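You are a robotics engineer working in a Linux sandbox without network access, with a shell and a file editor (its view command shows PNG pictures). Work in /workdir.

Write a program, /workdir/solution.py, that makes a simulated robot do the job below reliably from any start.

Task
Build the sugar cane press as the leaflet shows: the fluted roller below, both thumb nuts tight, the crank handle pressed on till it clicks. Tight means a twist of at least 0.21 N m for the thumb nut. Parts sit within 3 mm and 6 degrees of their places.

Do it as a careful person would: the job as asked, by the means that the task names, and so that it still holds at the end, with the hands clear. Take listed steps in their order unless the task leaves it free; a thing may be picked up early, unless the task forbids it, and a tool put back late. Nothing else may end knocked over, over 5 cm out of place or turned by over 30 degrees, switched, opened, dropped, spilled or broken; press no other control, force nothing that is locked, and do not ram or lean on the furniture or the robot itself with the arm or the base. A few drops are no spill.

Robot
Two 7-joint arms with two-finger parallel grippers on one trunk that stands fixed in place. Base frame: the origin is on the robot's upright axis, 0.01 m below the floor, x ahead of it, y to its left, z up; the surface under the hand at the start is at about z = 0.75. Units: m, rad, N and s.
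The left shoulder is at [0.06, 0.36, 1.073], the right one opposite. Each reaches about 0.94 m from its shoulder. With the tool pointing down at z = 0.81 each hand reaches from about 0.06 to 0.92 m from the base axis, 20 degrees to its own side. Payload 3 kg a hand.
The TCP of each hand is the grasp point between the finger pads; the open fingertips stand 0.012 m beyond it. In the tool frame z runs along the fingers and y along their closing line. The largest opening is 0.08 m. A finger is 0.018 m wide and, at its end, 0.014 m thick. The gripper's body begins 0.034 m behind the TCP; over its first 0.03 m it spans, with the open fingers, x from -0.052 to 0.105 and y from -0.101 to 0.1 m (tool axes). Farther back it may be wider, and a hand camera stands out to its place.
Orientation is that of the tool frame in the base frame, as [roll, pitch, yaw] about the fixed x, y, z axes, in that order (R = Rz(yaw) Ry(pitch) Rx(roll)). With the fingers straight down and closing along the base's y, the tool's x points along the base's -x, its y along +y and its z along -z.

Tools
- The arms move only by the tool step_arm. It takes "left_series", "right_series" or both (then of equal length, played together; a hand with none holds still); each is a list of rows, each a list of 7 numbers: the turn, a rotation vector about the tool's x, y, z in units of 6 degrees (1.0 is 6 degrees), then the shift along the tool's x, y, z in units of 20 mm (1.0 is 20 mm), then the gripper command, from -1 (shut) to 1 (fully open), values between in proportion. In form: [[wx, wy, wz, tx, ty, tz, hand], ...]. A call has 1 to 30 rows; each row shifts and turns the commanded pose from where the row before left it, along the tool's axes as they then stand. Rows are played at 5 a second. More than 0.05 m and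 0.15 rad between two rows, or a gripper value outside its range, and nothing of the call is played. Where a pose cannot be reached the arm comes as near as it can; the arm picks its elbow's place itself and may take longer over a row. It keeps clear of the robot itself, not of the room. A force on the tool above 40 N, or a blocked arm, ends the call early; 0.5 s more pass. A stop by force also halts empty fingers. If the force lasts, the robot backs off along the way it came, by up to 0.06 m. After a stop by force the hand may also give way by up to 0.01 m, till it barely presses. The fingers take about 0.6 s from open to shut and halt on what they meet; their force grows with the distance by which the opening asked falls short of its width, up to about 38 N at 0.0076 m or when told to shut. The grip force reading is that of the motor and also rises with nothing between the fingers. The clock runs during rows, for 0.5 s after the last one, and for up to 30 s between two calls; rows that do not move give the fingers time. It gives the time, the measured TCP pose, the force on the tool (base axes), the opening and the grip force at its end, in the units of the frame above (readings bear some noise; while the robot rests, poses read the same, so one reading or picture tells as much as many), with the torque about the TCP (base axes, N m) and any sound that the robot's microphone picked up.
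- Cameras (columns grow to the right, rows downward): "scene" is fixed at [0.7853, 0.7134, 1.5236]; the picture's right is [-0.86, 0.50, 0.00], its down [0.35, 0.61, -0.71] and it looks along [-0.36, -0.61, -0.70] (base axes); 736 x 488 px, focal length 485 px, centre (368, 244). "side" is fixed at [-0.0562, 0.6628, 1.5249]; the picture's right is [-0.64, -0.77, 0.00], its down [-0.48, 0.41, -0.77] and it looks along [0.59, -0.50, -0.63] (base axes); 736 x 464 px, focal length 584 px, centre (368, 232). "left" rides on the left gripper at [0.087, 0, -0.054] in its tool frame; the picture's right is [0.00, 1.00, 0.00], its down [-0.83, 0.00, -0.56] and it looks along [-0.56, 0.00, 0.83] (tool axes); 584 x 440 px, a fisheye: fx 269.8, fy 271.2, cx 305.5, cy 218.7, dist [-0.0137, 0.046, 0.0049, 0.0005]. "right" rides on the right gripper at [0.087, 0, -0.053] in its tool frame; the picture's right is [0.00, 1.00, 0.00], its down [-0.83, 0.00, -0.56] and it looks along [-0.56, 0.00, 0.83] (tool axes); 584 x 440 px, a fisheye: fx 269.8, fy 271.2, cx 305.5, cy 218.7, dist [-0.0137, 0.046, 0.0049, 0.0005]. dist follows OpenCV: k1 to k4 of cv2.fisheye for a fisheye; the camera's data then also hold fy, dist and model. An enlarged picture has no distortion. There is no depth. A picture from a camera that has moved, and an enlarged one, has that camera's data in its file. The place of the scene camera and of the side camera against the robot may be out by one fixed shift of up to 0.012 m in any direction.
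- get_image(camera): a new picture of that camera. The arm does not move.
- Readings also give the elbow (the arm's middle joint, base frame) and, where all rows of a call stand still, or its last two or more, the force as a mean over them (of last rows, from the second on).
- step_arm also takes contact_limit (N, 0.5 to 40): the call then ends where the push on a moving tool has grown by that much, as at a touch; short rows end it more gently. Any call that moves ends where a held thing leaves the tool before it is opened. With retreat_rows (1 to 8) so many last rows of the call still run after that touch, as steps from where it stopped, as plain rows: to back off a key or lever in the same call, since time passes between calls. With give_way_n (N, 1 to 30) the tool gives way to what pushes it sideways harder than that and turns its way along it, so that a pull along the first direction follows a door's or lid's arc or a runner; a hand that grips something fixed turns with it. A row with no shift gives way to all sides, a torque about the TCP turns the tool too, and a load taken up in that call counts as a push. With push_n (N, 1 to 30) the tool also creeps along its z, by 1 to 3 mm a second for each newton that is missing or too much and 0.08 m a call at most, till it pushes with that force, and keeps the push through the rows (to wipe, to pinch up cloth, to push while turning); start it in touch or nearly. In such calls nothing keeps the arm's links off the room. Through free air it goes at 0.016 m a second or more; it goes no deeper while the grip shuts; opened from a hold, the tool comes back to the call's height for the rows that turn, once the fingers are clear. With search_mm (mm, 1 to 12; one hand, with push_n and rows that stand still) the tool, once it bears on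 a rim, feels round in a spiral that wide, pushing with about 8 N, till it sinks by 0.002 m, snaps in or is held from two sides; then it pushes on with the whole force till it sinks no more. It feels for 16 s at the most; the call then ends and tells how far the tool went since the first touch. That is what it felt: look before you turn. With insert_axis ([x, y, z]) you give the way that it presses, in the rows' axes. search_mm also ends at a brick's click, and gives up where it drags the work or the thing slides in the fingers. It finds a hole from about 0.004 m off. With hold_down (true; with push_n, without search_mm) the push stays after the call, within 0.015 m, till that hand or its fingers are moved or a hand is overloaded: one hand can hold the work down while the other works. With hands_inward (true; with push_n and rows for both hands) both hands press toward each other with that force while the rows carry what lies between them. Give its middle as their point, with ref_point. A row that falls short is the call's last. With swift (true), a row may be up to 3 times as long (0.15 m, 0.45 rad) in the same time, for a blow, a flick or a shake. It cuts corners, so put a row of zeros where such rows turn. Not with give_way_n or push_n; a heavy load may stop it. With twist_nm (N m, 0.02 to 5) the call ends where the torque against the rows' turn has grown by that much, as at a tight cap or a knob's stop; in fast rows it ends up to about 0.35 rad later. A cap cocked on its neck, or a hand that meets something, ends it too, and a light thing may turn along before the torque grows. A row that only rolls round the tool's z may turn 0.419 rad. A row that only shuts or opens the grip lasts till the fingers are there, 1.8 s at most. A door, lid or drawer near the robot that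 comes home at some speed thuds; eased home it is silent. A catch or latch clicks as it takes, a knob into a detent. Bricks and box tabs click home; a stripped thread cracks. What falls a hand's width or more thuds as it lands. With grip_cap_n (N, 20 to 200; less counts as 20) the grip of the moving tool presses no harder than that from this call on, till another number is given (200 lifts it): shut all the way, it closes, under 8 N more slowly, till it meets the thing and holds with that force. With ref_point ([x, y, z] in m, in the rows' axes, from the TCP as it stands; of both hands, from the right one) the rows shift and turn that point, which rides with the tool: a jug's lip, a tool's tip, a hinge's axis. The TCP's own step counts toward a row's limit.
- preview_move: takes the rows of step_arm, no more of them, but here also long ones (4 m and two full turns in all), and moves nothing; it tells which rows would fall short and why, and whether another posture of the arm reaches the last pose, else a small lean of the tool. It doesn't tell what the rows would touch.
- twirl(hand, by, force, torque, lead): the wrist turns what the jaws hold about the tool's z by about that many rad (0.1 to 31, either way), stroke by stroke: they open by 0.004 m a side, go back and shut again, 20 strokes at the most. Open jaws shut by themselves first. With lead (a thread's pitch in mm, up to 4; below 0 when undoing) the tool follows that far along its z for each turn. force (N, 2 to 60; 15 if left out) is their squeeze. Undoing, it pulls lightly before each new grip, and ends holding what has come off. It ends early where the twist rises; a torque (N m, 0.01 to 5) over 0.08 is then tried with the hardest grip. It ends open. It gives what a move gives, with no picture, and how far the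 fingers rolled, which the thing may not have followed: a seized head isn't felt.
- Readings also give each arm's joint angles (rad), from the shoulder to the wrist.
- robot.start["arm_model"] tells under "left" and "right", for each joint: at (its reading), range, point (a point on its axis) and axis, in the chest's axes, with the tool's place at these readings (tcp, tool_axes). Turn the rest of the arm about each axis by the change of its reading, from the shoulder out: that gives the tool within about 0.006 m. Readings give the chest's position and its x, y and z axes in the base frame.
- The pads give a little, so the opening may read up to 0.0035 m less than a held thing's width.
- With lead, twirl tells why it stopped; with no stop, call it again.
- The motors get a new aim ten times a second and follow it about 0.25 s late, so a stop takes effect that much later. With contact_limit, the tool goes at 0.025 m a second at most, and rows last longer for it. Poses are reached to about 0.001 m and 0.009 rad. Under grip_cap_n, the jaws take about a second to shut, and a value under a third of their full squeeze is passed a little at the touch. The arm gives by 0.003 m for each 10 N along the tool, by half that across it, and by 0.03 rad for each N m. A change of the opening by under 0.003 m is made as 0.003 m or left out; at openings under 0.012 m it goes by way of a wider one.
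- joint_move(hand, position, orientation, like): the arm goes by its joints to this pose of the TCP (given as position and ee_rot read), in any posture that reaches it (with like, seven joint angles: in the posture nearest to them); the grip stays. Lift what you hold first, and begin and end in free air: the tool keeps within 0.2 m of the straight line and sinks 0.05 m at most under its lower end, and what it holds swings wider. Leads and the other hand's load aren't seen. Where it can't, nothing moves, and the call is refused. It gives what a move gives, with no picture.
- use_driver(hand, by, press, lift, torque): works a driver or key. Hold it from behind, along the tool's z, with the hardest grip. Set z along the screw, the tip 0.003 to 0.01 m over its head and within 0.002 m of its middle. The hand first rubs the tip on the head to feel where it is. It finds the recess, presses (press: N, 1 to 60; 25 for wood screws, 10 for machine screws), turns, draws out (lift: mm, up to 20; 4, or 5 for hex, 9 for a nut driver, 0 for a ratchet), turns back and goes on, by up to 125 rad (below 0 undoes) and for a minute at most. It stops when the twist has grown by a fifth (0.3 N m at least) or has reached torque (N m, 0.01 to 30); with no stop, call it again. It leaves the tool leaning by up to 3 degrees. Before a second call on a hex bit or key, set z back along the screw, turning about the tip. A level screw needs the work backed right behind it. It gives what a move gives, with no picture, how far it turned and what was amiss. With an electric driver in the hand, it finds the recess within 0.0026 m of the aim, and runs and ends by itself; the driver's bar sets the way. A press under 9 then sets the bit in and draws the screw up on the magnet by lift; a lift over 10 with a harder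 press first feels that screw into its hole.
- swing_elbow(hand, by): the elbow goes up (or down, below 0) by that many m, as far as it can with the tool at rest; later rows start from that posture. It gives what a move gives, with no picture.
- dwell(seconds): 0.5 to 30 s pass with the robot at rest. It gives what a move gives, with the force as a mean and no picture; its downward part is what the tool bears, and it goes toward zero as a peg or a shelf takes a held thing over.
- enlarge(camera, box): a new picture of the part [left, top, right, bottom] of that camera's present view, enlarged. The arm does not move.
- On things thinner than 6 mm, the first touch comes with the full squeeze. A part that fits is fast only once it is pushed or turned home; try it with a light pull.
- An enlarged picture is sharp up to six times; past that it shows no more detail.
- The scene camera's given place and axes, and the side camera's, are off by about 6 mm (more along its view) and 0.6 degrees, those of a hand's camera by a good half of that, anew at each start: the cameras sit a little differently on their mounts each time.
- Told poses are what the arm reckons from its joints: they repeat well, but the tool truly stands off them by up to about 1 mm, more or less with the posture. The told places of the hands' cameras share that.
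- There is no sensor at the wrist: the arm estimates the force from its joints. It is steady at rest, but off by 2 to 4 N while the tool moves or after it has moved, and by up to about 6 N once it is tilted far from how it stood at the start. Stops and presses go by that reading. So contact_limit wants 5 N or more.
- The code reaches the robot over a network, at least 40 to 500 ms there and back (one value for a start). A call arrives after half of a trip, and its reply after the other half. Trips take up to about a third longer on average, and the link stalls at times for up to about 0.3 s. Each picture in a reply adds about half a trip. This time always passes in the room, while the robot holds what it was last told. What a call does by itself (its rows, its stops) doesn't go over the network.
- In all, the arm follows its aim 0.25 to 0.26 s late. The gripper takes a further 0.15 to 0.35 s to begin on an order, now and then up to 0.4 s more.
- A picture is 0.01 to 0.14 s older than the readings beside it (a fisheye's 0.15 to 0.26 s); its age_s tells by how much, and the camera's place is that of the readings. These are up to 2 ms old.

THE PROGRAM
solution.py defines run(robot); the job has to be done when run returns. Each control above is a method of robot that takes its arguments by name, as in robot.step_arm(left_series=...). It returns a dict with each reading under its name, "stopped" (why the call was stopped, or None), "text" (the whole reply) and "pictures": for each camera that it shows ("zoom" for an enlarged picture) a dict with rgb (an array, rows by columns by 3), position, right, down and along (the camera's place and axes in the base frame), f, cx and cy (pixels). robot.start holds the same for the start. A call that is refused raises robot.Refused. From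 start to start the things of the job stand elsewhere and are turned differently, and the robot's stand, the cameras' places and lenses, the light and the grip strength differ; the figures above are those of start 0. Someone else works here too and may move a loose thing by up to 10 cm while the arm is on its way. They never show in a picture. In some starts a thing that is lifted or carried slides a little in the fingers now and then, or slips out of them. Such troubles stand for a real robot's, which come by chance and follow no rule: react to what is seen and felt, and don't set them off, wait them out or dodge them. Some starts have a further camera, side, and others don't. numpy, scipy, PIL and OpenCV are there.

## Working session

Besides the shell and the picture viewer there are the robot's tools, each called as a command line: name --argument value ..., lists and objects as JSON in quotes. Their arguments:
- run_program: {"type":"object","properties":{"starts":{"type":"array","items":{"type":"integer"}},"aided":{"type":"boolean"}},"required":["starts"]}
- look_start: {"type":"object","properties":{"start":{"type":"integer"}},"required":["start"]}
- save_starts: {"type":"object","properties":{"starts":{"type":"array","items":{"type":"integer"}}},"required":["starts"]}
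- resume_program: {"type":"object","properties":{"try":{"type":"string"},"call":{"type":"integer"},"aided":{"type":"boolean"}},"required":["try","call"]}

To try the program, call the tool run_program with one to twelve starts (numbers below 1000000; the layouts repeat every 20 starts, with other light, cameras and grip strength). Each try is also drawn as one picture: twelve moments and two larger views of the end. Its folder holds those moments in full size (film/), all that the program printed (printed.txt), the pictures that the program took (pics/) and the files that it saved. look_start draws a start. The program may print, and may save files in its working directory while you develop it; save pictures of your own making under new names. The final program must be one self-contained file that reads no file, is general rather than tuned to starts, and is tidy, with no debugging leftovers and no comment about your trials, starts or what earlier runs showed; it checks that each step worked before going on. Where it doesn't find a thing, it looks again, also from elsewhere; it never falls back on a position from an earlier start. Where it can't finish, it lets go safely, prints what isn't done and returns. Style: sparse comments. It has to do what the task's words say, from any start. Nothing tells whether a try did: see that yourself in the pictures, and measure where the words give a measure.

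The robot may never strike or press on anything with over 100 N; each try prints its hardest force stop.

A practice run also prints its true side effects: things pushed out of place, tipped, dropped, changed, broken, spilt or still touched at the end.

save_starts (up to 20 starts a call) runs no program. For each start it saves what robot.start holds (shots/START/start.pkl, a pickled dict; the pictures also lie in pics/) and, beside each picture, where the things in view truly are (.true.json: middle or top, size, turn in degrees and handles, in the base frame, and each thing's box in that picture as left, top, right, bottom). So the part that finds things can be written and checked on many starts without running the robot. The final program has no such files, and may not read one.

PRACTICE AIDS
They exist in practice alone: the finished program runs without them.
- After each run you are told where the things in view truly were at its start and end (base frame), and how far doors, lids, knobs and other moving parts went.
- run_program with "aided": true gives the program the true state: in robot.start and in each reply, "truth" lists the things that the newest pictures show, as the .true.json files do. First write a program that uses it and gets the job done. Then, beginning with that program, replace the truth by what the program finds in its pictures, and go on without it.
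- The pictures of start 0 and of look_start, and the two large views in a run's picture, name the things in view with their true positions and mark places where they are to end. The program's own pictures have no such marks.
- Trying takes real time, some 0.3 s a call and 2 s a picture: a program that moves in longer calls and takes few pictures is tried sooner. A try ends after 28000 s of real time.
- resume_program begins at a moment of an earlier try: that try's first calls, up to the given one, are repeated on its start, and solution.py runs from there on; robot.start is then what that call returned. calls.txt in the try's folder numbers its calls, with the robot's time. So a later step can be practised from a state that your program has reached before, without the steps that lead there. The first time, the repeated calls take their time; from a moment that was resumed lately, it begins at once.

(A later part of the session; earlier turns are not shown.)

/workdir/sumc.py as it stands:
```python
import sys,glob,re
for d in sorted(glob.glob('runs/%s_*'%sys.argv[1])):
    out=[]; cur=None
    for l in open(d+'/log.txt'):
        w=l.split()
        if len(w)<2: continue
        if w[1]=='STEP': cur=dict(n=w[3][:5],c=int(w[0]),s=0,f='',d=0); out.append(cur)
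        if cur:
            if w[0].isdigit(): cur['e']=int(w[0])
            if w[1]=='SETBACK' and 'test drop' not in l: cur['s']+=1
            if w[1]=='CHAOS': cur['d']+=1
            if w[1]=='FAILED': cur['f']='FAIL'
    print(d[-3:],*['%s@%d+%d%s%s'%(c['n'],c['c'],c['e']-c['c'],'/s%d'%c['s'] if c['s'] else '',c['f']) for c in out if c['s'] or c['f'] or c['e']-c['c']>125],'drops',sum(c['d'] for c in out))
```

run_program --starts '[181,183,187,189,191,193,197,199,206,218]' --aided true

```text
start 181: the program ran to its end; ended at 955 s after 386 calls; force stops 0; side effects: none; picture: runs/057_start181/film.png
truly, at the start (base frame, m): juice pan middle [0.428, 0.194, 0.745], turned -123.0 degrees; fluted roller middle [0.44, -0.473, 0.763], turned 173.0 degrees; smooth roller middle [0.524, -0.456, 0.763], turned 177.0 degrees; tall block middle [0.496, -0.034, 0.758], turned 161.0 degrees; short block middle [0.393, -0.152, 0.743], turned 20.0 degrees; tall block middle [0.348, 0.053, 0.758], turned 178.0 degrees; short block middle [0.428, -0.023, 0.743], turned -120.0 degrees; top bridge middle [0.651, -0.082, 0.744], turned -77.0 degrees; feed plate middle [0.681, 0.129, 0.787], turned -118.0 degrees; thumb nut middle [0.42, -0.094, 0.741], turned 167.0 degrees; thumb nut middle [0.372, -0.267, 0.741], turned -144.0 degrees; crank handle middle [0.308, -0.542, 0.743], turned -23.0 degrees; cane press leaflet middle [0.818, -0.248, 0.864], turned -90.0 degrees; plate rest middle [0.681, 0.129, 0.743], turned -118.0 degrees
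truly, at the end (base frame, m):

start 183: the program ran to its end; ended at 249 s after 121 calls; force stops 0; side effects: none; picture: runs/057_start183/film.png
truly, at the start (base frame, m): juice pan middle [0.476, 0.138, 0.758], turned 35.0 degrees; fluted roller middle [0.55, -0.503, 0.775], turned 171.0 degrees; smooth roller middle [0.635, -0.49, 0.775], turned 174.0 degrees; tall block middle [0.686, -0.157, 0.77], turned 22.0 degrees; short block middle [0.702, -0.078, 0.755], turned -66.0 degrees; tall block middle [0.538, -0.067, 0.77], turned -168.0 degrees; short block middle [0.476, -0.074, 0.755], turned 49.0 degrees; top bridge middle [0.636, 0.015, 0.757], turned -4.0 degrees; feed plate middle [0.635, 0.182, 0.8], turned -108.0 degrees; thumb nut middle [0.406, -0.086, 0.754], turned -43.0 degrees; thumb nut middle [0.389, -0.362, 0.754], turned 80.0 degrees; crank handle middle [0.434, -0.615, 0.756], turned -41.0 degrees; plate rest middle [0.635, 0.182, 0.756], turned -108.0 degrees; cane press leaflet middle [0.811, -0.384, 0.876], turned -95.0 degrees; roller rest middle [0.593, -0.488, 0.75], turned -93.0 degrees
truly, at the end (base frame, m): juice pan middle [0.53, -0.228, 0.766], turned -95.0 degrees; fluted roller middle [0.55, -0.503, 0.775], turned 171.0 degrees; smooth roller middle [0.635, -0.49, 0.775], turned 174.0 degrees; tall block middle [0.686, -0.157, 0.77], turned 22.0 degrees; short block middle [0.702, -0.078, 0.755], turned -66.0 degrees; tall block middle [0.538, -0.067, 0.77], turned -168.0 degrees; short block middle [0.476, -0.074, 0.755], turned 49.0 degrees; top bridge middle [0.636, 0.015, 0.757], turned -4.0 degrees; feed plate middle [0.635, 0.182, 0.8], turned -108.0 degrees; thumb nut middle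 [0.406, -0.086, 0.754], turned -43.0 degrees; thumb nut middle [0.389, -0.362, 0.754], turned 80.0 degrees; crank handle middle [0.434, -0.615, 0.756], turned -41.0 degrees

start 187: the program ran to its end; ended at 1730 s after 668 calls; force stops 0; side effects: none; picture: runs/057_start187/film.png
truly, at the start (base frame, m): juice pan middle [0.379, 0.14, 0.753], turned 35.0 degrees; fluted roller middle [0.505, -0.412, 0.77], turned 173.0 degrees; smooth roller middle [0.589, -0.395, 0.77], turned 177.0 degrees; tall block middle [0.376, -0.126, 0.765], turned 64.0 degrees; short block middle [0.381, -0.212, 0.75], turned -133.0 degrees; tall block middle [0.598, 0.033, 0.765], turned 16.0 degrees; short block middle [0.391, -0.023, 0.75], turned 9.0 degrees; top bridge middle [0.57, 0.121, 0.752], turned 178.0 degrees; feed plate middle [0.555, 0.228, 0.795], turned -103.0 degrees; thumb nut middle [0.652, -0.141, 0.749], turned 157.0 degrees; thumb nut middle [0.406, -0.512, 0.749], turned -163.0 degrees; crank handle middle [0.363, -0.426, 0.751], turned 20.0 degrees; plate rest middle [0.555, 0.228, 0.751], turned -103.0 degrees; roller rest middle [0.547, -0.395, 0.745], turned -91.0 degrees; cane press leaflet middle [0.791, 0.002, 0.871], turned -85.0 degrees
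truly, at the end (base frame, m): juice pan middle [0.384, -0.135, 0.806], turned 93.0 degrees; fluted roller middle [0.505, -0.412, 0.77], turned 173.0 degrees; smooth roller middle [0.589, -0.395, 0.77], turned 177.0 degrees; tall block middle [0.377, -0.126, 0.765], turned 65.0 degrees; short block middle [0.381, -0.212, 0.75], turned -133.0 degrees; tall block middle [0.598, 0.033, 0.765], turned 16.0 degrees; short block middle [0.391, -0.023, 0.75], turned 9.0 degrees; top bridge middle [0.57, 0.121, 0.752], turned 178.0 degrees; feed plate middle [0.555, 0.228, 0.795], turned -103.0 degrees; thumb nut middle [0.652, -0.141, 0.749], turned 157.0 degrees; thumb nut middle [0.406, -0.512, 0.749], turned -163.0 degrees; crank handle middle [0.363, -0.426, 0.751], turned 20.0 degrees

start 189: the program ran to its end; ended at 247 s after 121 calls; force stops 0; side effects: none; picture: runs/057_start189/film.png
truly, at the start (base frame, m): juice pan middle [0.495, 0.165, 0.748], turned -23.0 degrees; fluted roller middle [0.729, -0.52, 0.765], turned -162.0 degrees; smooth roller middle [0.799, -0.47, 0.765], turned -159.0 degrees; tall block middle [0.678, 0.229, 0.76], turned -178.0 degrees; short block middle [0.558, -0.063, 0.745], turned -53.0 degrees; tall block middle [0.573, 0.039, 0.76], turned 159.0 degrees; short block middle [0.491, -0.115, 0.745], turned 103.0 degrees; top bridge middle [0.759, 0.015, 0.747], turned -17.0 degrees; feed plate middle [0.63, 0.134, 0.79], turned -61.0 degrees; thumb nut middle [0.51, -0.21, 0.744], turned 78.0 degrees; thumb nut middle [0.594, -0.384, 0.744], turned 164.0 degrees; crank handle middle [0.48, -0.588, 0.746], turned 3.0 degrees; plate rest middle [0.63, 0.134, 0.746], turned -61.0 degrees;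 palm knob middle [0.5, 0.457, 0.751], turned -87.0 degrees; catch pan middle [0.608, 0.547, 0.748], turned -75.0 degrees
truly, at the end (base frame, m): juice pan middle [0.649, -0.226, 0.756], turned -87.0 degrees; fluted roller middle [0.729, -0.52, 0.765], turned -162.0 degrees; smooth roller middle [0.799, -0.47, 0.765], turned -159.0 degrees; tall block middle [0.678, 0.229, 0.76], turned -178.0 degrees; short block middle [0.558, -0.063, 0.745], turned -53.0 degrees; tall block middle [0.573, 0.039, 0.76], turned 159.0 degrees; short block middle [0.491, -0.115, 0.745], turned 103.0 degrees; top bridge middle [0.759, 0.015, 0.747], turned -17.0 degrees; feed plate middle [0.63, 0.134, 0.79], turned -61.0 degrees; thumb nut middle [0.528, -0.204, 0.744], turned 61.0 degrees; thumb nut middle [0.594, -0.384, 0.744], turned 164.0 degrees; crank handle middle [0.48, -0.588, 0.746], turned 3.0 degrees

start 191: the program ran to its end; ended at 237 s after 112 calls; force stops 0; side effects: none; picture: runs/057_start191/film.png
truly, at the start (base frame, m): juice pan middle [0.379, 0.1, 0.75], turned 31.0 degrees; fluted roller middle [0.491, -0.45, 0.767], turned -171.0 degrees; smooth roller middle [0.567, -0.411, 0.767], turned -168.0 degrees; tall block middle [0.339, -0.092, 0.762], turned -24.0 degrees; short block middle [0.371, -0.328, 0.747], turned -158.0 degrees; tall block middle [0.378, -0.163, 0.762], turned -1.0 degrees; short block middle [0.703, 0.157, 0.747], turned -85.0 degrees; top bridge middle [0.559, 0.07, 0.749], turned -80.0 degrees; feed plate middle [0.499, 0.225, 0.792], turned -78.0 degrees; thumb nut middle [0.63, -0.088, 0.746], turned -97.0 degrees; thumb nut middle [0.647, -0.233, 0.746], turned -95.0 degrees; crank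 handle middle [0.376, -0.523, 0.748], turned 26.0 degrees; cane press leaflet middle [0.784, -0.134, 0.868], turned -83.0 degrees; plate rest middle [0.499, 0.225, 0.748], turned -78.0 degrees; roller rest middle [0.527, -0.422, 0.742], turned -75.0 degrees
truly, at the end (base frame, m): juice pan middle [0.519, -0.162, 0.758], turned 93.0 degrees; fluted roller middle [0.491, -0.45, 0.767], turned -171.0 degrees; smooth roller middle [0.567, -0.411, 0.767], turned -168.0 degrees; tall block middle [0.3, -0.159, 0.762], turned -38.0 degrees; short block middle [0.371, -0.328, 0.747], turned -158.0 degrees; tall block middle [0.376, -0.168, 0.762], turned 7.0 degrees; short block middle [0.703, 0.157, 0.747], turned -85.0 degrees; top bridge middle [0.559, 0.07, 0.749], turned -80.0 degrees; feed plate middle [0.499, 0.225, 0.792], turned -78.0 degrees; thumb nut middle [0.63, -0.088, 0.746], turned -97.0 degrees; thumb nut middle [0.647, -0.233, 0.746], turned -95.0 degrees; crank handle middle [0.376, -0.523, 0.748], turned 26.0 degrees

start 193: the program ran to its end; ended at 292 s after 125 calls; force stops 0; side effects: none; picture: runs/057_start193/film.png
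truly, at the start (base frame, m): juice pan middle [0.431, 0.267, 0.747], turned 100.0 degrees; fluted roller middle [0.518, -0.309, 0.764], turned 149.0 degrees; smooth roller middle [0.601, -0.329, 0.764], turned 152.0 degrees; tall block middle [0.385, 0.072, 0.759], turned -129.0 degrees; short block middle [0.308, -0.124, 0.745], turned -70.0 degrees; tall block middle [0.402, 0.168, 0.759], turned -34.0 degrees; short block middle [0.693, 0.028, 0.745], turned -13.0 degrees; top bridge middle [0.578, 0.112, 0.746], turned 97.0 degrees; feed plate middle [0.628, 0.293, 0.789], turned -84.0 degrees; thumb nut middle [0.375, -0.078, 0.743], turned 168.0 degrees; thumb nut middle [0.463, 0.082, 0.743], turned 43.0 degrees; crank handle middle [0.435, -0.48, 0.745], turned -40.0 degrees; cane press leaflet middle [0.807, -0.146, 0.865], turned -98.0 degrees; roller rest middle [0.563, -0.311, 0.739], turned -115.0 degrees; plate rest middle [0.628, 0.293, 0.745], turned -84.0 degrees
truly, at the end (base frame, m): juice pan middle [0.518, -0.081, 0.755], turned 83.0 degrees; fluted roller middle [0.518, -0.309, 0.764], turned 149.0 degrees; smooth roller middle [0.601, -0.329, 0.764], turned 152.0 degrees; tall block middle [0.385, 0.072, 0.759], turned -129.0 degrees; short block middle [0.308, -0.124, 0.745], turned -70.0 degrees; tall block middle [0.402, 0.168, 0.759], turned -34.0 degrees; short block middle [0.693, 0.028, 0.745], turned -13.0 degrees; top bridge middle [0.578, 0.112, 0.746], turned 97.0 degrees; feed plate middle [0.628, 0.293, 0.789], turned -84.0 degrees; thumb nut middle [0.423, -0.109, 0.743], turned -151.0 degrees; thumb nut middle [0.463, 0.082, 0.743], turned 43.0 degrees; crank handle middle [0.435, -0.48, 0.745], turned -40.0 degrees

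start 197: the program ran to its end; ended at 258 s after 117 calls; force stops 0; side effects: none; picture: runs/057_start197/film.png
truly, at the start (base frame, m): juice pan middle [0.426, 0.341, 0.749], turned 106.0 degrees; fluted roller middle [0.441, -0.432, 0.766], turned -175.0 degrees; smooth roller middle [0.52, -0.399, 0.766], turned -172.0 degrees; tall block middle [0.672, -0.055, 0.761], turned -146.0 degrees; short block middle [0.558, -0.261, 0.746], turned 29.0 degrees; tall block middle [0.61, 0.085, 0.761], turned 128.0 degrees; short block middle [0.562, 0.019, 0.746], turned -86.0 degrees; top bridge middle [0.38, 0.055, 0.748], turned 94.0 degrees; feed plate middle [0.553, 0.258, 0.791], turned -68.0 degrees; thumb nut middle [0.628, -0.284, 0.745], turned -154.0 degrees; thumb nut middle [0.364, -0.065, 0.745], turned -104.0 degrees; crank handle middle [0.324, -0.352, 0.747], turned 10.0 degrees; plate rest middle [0.553, 0.258, 0.747], turned -68.0 degrees; roller rest middle [0.479, -0.407, 0.741], turned -79.0 degrees
truly, at the end (base frame, m): juice pan middle [0.513, -0.118, 0.757], turned 84.0 degrees; fluted roller middle [0.441, -0.432, 0.766], turned -175.0 degrees; smooth roller middle [0.52, -0.399, 0.766], turned -172.0 degrees; tall block middle [0.672, -0.055, 0.761], turned -146.0 degrees; short block middle [0.558, -0.261, 0.746], turned 29.0 degrees; tall block middle [0.61, 0.085, 0.761], turned 128.0 degrees; short block middle [0.562, 0.019, 0.746], turned -86.0 degrees; top bridge middle [0.38, 0.055, 0.748], turned 94.0 degrees; feed plate middle [0.553, 0.258, 0.791], turned -68.0 degrees; thumb nut middle [0.628, -0.284, 0.745], turned -154.0 degrees; thumb nut middle [0.366, -0.063, 0.745], turned -103.0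 degrees; crank handle middle [0.324, -0.352, 0.747], turned 10.0 degrees

start 199: the program ran to its end; ended at 310 s after 140 calls; force stops 0; side effects: none; picture: runs/057_start199/film.png
truly, at the start (base frame, m): juice pan middle [0.43, 0.269, 0.752], turned -102.0 degrees; fluted roller middle [0.452, -0.403, 0.77], turned -176.0 degrees; smooth roller middle [0.531, -0.37, 0.77], turned -172.0 degrees; tall block middle [0.309, -0.056, 0.765], turned -86.0 degrees; short block middle [0.32, 0.091, 0.75], turned -67.0 degrees; tall block middle [0.363, 0.004, 0.765], turned -3.0 degrees; short block middle [0.323, -0.229, 0.75], turned 95.0 degrees; top bridge middle [0.475, 0.093, 0.751], turned 106.0 degrees; feed plate middle [0.582, 0.168, 0.794], turned -105.0 degrees; thumb nut middle [0.313, -0.28, 0.748], turned 139.0 degrees; thumb nut middle [0.615, -0.286, 0.748], turned -12.0 degrees; crank handle middle [0.347, -0.457, 0.75], turned 8.0 degrees; roller rest middle [0.49, -0.378, 0.745], turned -79.0 degrees; cane press leaflet middle [0.77, -0.072, 0.871], turned -92.0 degrees; plate rest middle [0.582, 0.168, 0.75], turned -105.0 degrees
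truly, at the end (base frame, m): juice pan middle [0.484, -0.113, 0.76], turned 91.0 degrees; fluted roller middle [0.452, -0.403, 0.77], turned -176.0 degrees; smooth roller middle [0.531, -0.37, 0.77], turned -172.0 degrees; tall block middle [0.267, -0.044, 0.765], turned -125.0 degrees; short block middle [0.32, 0.091, 0.75], turned -67.0 degrees; tall block middle [0.295, 0.014, 0.749], turned 3.0 degrees; short block middle [0.323, -0.229, 0.75], turned 95.0 degrees; top bridge middle [0.475, 0.093, 0.751], turned 106.0 degrees; feed plate middle [0.582, 0.168, 0.794], turned -105.0 degrees; thumb nut middle [0.313, -0.28, 0.748], turned 139.0 degrees; thumb nut middle [0.615, -0.286, 0.748], turned -12.0 degrees; crank handle middle [0.347, -0.457, 0.75], turned 8.0 degrees

start 206: the program ran to its end; ended at 225 s after 118 calls; force stops 0; side effects: none; picture: runs/057_start206/film.png
truly, at the start (base frame, m): juice pan middle [0.392, 0.21, 0.759], turned -106.0 degrees; fluted roller middle [0.397, -0.353, 0.777], turned 170.0 degrees; smooth roller middle [0.482, -0.341, 0.777], turned 173.0 degrees; tall block middle [0.621, -0.222, 0.771], turned -163.0 degrees; short block middle [0.327, 0.33, 0.757], turned -54.0 degrees; tall block middle [0.29, -0.159, 0.771], turned -105.0 degrees; short block middle [0.331, 0.004, 0.757], turned 173.0 degrees; top bridge middle [0.595, 0.039, 0.758], turned -62.0 degrees; feed plate middle [0.653, 0.265, 0.801], turned -104.0 degrees; thumb nut middle [0.605, -0.301, 0.755], turned -135.0 degrees; thumb nut middle [0.436, -0.499, 0.755], turned -77.0 degrees; crank handle middle [0.272, -0.442, 0.757], turned -7.0 degrees; plate rest middle [0.653, 0.265, 0.757], turned -104.0 degrees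; cane press leaflet middle [0.786, -0.151, 0.878], turned -90.0 degrees; roller rest middle [0.44, -0.339, 0.752], turned -94.0 degrees
truly, at the end (base frame, m): juice pan middle [0.47, -0.103, 0.767], turned -93.0 degrees; fluted roller middle [0.397, -0.353, 0.777], turned 170.0 degrees; smooth roller middle [0.482, -0.341, 0.777], turned 173.0 degrees; tall block middle [0.621, -0.222, 0.771], turned -163.0 degrees; short block middle [0.327, 0.33, 0.757], turned -54.0 degrees; tall block middle [0.29, -0.159, 0.771], turned -105.0 degrees; short block middle [0.332, 0.005, 0.757], turned 172.0 degrees; top bridge middle [0.595, 0.039, 0.758], turned -62.0 degrees; feed plate middle [0.653, 0.265, 0.801], turned -104.0 degrees; thumb nut middle [0.605, -0.301, 0.755], turned -135.0 degrees; thumb nut middle [0.436, -0.499, 0.755], turned -77.0 degrees; crank handle middle [0.272, -0.442, 0.757], turned -7.0 degrees

start 218: the program ran to its end; ended at 268 s after 118 calls; force stops 0; side effects: none; picture: runs/057_start218/film.png
truly, at the start (base frame, m): juice pan middle [0.35, 0.264, 0.764], turned -142.0 degrees; fluted roller middle [0.481, -0.483, 0.782], turned -169.0 degrees; smooth roller middle [0.556, -0.442, 0.782], turned -166.0 degrees; tall block middle [0.351, 0.034, 0.776], turned -147.0 degrees; short block middle [0.321, -0.03, 0.762], turned -73.0 degrees; tall block middle [0.381, -0.176, 0.776], turned 113.0 degrees; short block middle [0.332, -0.301, 0.762], turned 112.0 degrees; top bridge middle [0.518, 0.038, 0.763], turned 41.0 degrees; feed plate middle [0.507, 0.177, 0.806], turned -69.0 degrees; thumb nut middle [0.298, -0.356, 0.76], turned 94.0 degrees; thumb nut middle [0.666, -0.221, 0.76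], turned 5.0 degrees; crank handle middle [0.342, -0.492, 0.762], turned 0.0 degrees; plate rest middle [0.507, 0.177, 0.762], turned -69.0 degrees; roller rest middle [0.516, -0.454, 0.757], turned -73.0 degrees
truly, at the end (base frame, m): juice pan middle [0.507, -0.189, 0.772], turned 93.0 degrees; fluted roller middle [0.481, -0.483, 0.782], turned -169.0 degrees; smooth roller middle [0.556, -0.442, 0.782], turned -166.0 degrees; tall block middle [0.351, 0.034, 0.776], turned -147.0 degrees; short block middle [0.321, -0.03, 0.762], turned -73.0 degrees; tall block middle [0.381, -0.176, 0.776], turned 113.0 degrees; short block middle [0.332, -0.301, 0.762], turned 112.0 degrees; top bridge middle [0.518, 0.038, 0.763], turned 41.0 degrees; feed plate middle [0.507, 0.177, 0.806], turned -69.0 degrees; thumb nut middle [0.298, -0.356, 0.76], turned 94.0 degrees; thumb nut middle [0.666, -0.221, 0.76], turned 5.0 degrees; crank handle middle [0.342, -0.492, 0.762], turned 0.0 degrees
```

```bash
cd /workdir && cp solution_v10.py solution.py; python3 sumc.py 057; for d in runs/057_*; do echo "== ${d: -3}"; awk '/STEP 0/{f=1} f' $d/log.txt | grep "CHAOS\|TRUE\|SETBACK\|FAILED\|carry" | grep -v "test drop" | cut -c1-110 | tr -s ' '; done
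```

```text
181 juice@54+332/s4FAIL drops 1
183 drops 1
187 juice@53+615/s4FAIL drops 1
189 drops 1
191 drops 1
193 drops 1
197 drops 1
199 juice@53+87/s1 drops 1
206 drops 1
218 drops 1
== 181
 59 SETBACK the juice pan isn't where it was seen
 92 carry 34 [45, 45, 45, 45, 45, 69, 69, 99, 99, 145, 145, 68]
 94 CHAOS 37 38 [-141.2 0.5 48.5 -0.2 -0. -0.1]
 99 TRUE juice pan (-157, -92, 14) [-0. 28.] -104 tilt 180
 126 SETBACK the juice pan isn't where it was seen
 160 SETBACK the juice pan isn't where it was seen
 385 SETBACK no juice pan is in sight
 385 FAILED 0 no juice pan is in sight
== 183
 64 carry 29 [46, 46, 46, 69, 69, 69, 69, 145, 145, 59]
 66 CHAOS 36 33 [-140.8 0.3 31.2 -0. -0.2 -0.1]
 71 TRUE juice pan (-141, -3, 18) [ 1. 37.] -88 tilt 4
 101 carry 10 [51, 51, 57, 54]
== 187
 65 carry 26 [45, 45, 45, 69, 69, 69, 145, 145, 99]
 67 CHAOS 32 29 [-141.2 0.7 76.7 0.4 -0.3 -0.1]
 72 TRUE juice pan (-139, -1, 67) [53. 81.] 89 tilt 0
 340 SETBACK no juice pan is in sight
 448 SETBACK no juice pan is in sight
 557 SETBACK no juice pan is in sight
 666 SETBACK no juice pan is in sight
 666 FAILED 0 no juice pan is in sight
== 189
 65 carry 27 [46, 46, 46, 100, 100, 100, 69, 144, 66]
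 67 CHAOS 33 33 [-139.5 -0.4 44.1 -0. 0. 0.1]
 72 TRUE juice pan (-119, 27, 34) [20. 48.] -83 tilt 0
 100 carry 9 [57, 144, 59]
== 191
 64 carry 24 [46, 46, 85, 99, 99, 131, 145, 99]
 65 CHAOS 17 26 [-134.2 84.5 93.5 0.3 0.2 48.6]
 70 TRUE juice pan (-150, 96, 14) [-0. 28.] -25 tilt 0
 96 carry 20 [98, 98, 98, 99, 99, 98, 99]
== 193
 75 carry 26 [45, 99, 99, 99, 99, 99, 144, 145, 69]
 76 CHAOS 30 30 [-140. -0.1 47.4 0.1 -0.1 -0.3]
 81 TRUE juice pan (-139, 37, 17) [-1. 36.] 121 tilt 3
 109 carry 10 [52, 69, 71, 71]
== 197
 66 carry 31 [45, 45, 45, 52, 70, 70, 71, 71, 71, 66, 65]
 67 CHAOS 29 31 [-139.6 15. 46.3 -0.3 0.2 -0.3]
 72 TRUE juice pan (-130, 71, 31) [ 6. 56.] 100 tilt 10
 100 carry 10 [63, 150, 66, 66]
== 199
 59 SETBACK the juice pan isn't where it was seen
 91 carry 37 [45, 96, 96, 46, 46, 52, 55, 69, 100, 100, 146, 146, 98]
 93 CHAOS 37 42 [-123.8 56.5 122.9 0.4 -0.2 12.6]
 98 TRUE juice pan (-125, 89, 25) [-0. 51.] 170 tilt 17
 124 carry 24 [60, 70, 68, 77, 78, 77, 72, 98]
== 206
 65 carry 25 [45, 45, 45, 45, 69, 145, 145, 145, 98]
 66 CHAOS 26 28 [-137.8 7.4 101. -0.1 -0.2 0. ]
 71 TRUE juice pan (-148, 16, 18) [-0. 36.] -108 tilt 3
 99 carry 9 [52, 57, 98]
== 218
 67 carry 36 [45, 82, 65, 46, 81, 99, 99, 99, 98, 145, 145, 145]
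 69 CHAOS 33 40 [-125.5 80.3 123.8 0.2 -0.3 -0. ]
 74 TRUE juice pan (-114, 123, 30) [ 7. 51.] 96 tilt 11
 102 carry 13 [64, 154, 154, 147, 99]
```

```bash
cd /workdir && ls && wc -l src/*.py && cat runs/057_start187/log.txt | tail -60
```

```text
__pycache__
build.sh
cases.py
cases30.pkl
cases_press.pkl
chk.py
cmp.py
core.py
dg.py
ed.py
eye0.pkl
fin.py
final.py
frames.pkl
l0.txt
l1.txt
lay.py
lg.sh
lib0.py
m1.py
m2.py
m3.py
marg.py
measure.py
mk.py
mont.py
o1.txt
o2.txt
off.py
offv.py
p1.py
p2.py
p3.py
p4.py
p5.py
par.sh
pics
press_old.txt
runs
shots
solution.py
solution_v10.py
src
src_v1
src_v10
src_v11
src_v2
src_v3
src_v4
src_v5
src_v6
src_v7
src_v8
src_v9
start0
starts.txt
sumc.py
t1.py
t10.py
t11.py
t12.py
t13.py
t14.py
t15.py
t16.py
t17.py
t18.py
t19.py
t2.py
t20.py
t21.py
t22.py
t23.py
t24.py
t25.py
t26.py
t27.py
t28.py
t29.py
t3.py
t30.py
t31.py
t32.py
t33.py
t34.py
t35.py
t36.py
t37.py
t38.py
t39.py
t4.py
t40.py
t41.py
t42.py
t43.py
t44.py
t5.py
t6.py
t7.py
t8.py
t9.py
table_new.txt
table_old.txt
tile.py
tr.py
tri.py
why.py
   249 src/a_geom.py
   249 src/b_parts.py
   445 src/c_vision.py
   205 src/d_arm.py
   914 src/e_task.py
    54 src/x_collect.py
    75 src/x_dev.py
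    23 src/x_run.py
  2214 total
 327   gone tall block 0.03
 327   guess juice pan 0.48 [-140.1   83.5   49.1    7.3   30.7   -1.8]
 340   gone tall block 0.09
 340   guess juice pan 0.45 [-147.5  -12.9   44.1  -34.6   21.6    0.3]
 340 SETBACK no juice pan is in sight
 354   gone tall block 0.0
 354   guess juice pan 0.49 [-145.5    8.7   48.1   31.1   15.8   -2.7]
 363   gone tall block 0.03
 377   gone tall block 0.07
 377   gone short block 0.25
 377   guess juice pan 0.6 [-135.6  -23.8   20.2  -17.6    1.4   -0.7]
 386   gone tall block 0.0
 400   gone tall block 0.06
 400   guess juice pan 0.37 [-119.5  -30.2   33.9    0.9   -4.    90.5]
 413   gone tall block 0.25
 413   gone short block 0.0
 413   guess juice pan 0.61 [-133.1  -49.2   32.2   45.    -2.     1.3]
 423   gone tall block 0.0
 435   gone tall block 0.03
 435   guess juice pan 0.44 [-158.9   81.9   17.2   -1.2   -9.8   -0.3]
 448   gone tall block 0.12
 448   guess juice pan 0.42 [-103.3  -30.5   39.6  -17.6  -11.6   93.1]
 448 SETBACK no juice pan is in sight
 462   gone tall block 0.01
 462   guess juice pan 0.23 [-157.5  -19.8   68.5   32.2  -12.8   84.9]
 475   gone tall block 0.07
 475   gone short block 0.26
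 475   guess juice pan 0.52 [-135.4  -24.1   19.7  -17.2    1.4   -0.8]
 484   gone thumb nut 0.72
 484   gone tall block 0.0
 498   gone tall block 0.05
 498   guess juice pan 0.69 [216.3 -35.1  58.  -37.2 -41.1  84.8]
 521   gone tall block 0.26
 521   gone short block 0.0
 521   guess juice pan 0.53 [342.  372.8  71.8   2.7  46.4   6. ]
 544   gone tall block 0.03
 544   guess juice pan 0.44 [-158.1   81.6   19.2   -1.4  -10.5   -0.4]
 557   gone tall block 0.1
 557   guess juice pan 0.39 [-141.9   -4.1    0.    -0.     0.     0.2]
 557 SETBACK no juice pan is in sight
 571   gone tall block 0.0
 571   guess juice pan 0.39 [-145.8    8.8   49.3   31.1   19.6   -3. ]
 584   gone tall block 0.07
 584   gone short block 0.26
 584   guess juice pan 0.57 [-170.3  -23.8   20.2  -17.6    4.1   -1.3]
 593   gone tall block 0.02
 607   gone tall block 0.05
 607   guess juice pan 0.49 [ 377.4 -175.9   23.4   26.9   29.7   83.6]
 630   gone tall block 0.25
 630   gone short block 0.0
 630   guess juice pan 0.47 [-133.9  -41.9   14.9   14.4   -0.5    0.3]
 643   gone tall block 0.03
 643   guess juice pan 0.42 [-178.1  105.2   31.7   19.3   24.1   88.9]
 657   gone tall block 0.1
 657   guess juice pan 0.73 [-142.7   -6.4    7.    -1.6   -1.7    0.1]
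 666   gone tall block 0.01
 666   gone short block 0.55
 666 SETBACK no juice pan is in sight
 666 FAILED 0 no juice pan is in sight
 668 DONE 1730.1 1902
```

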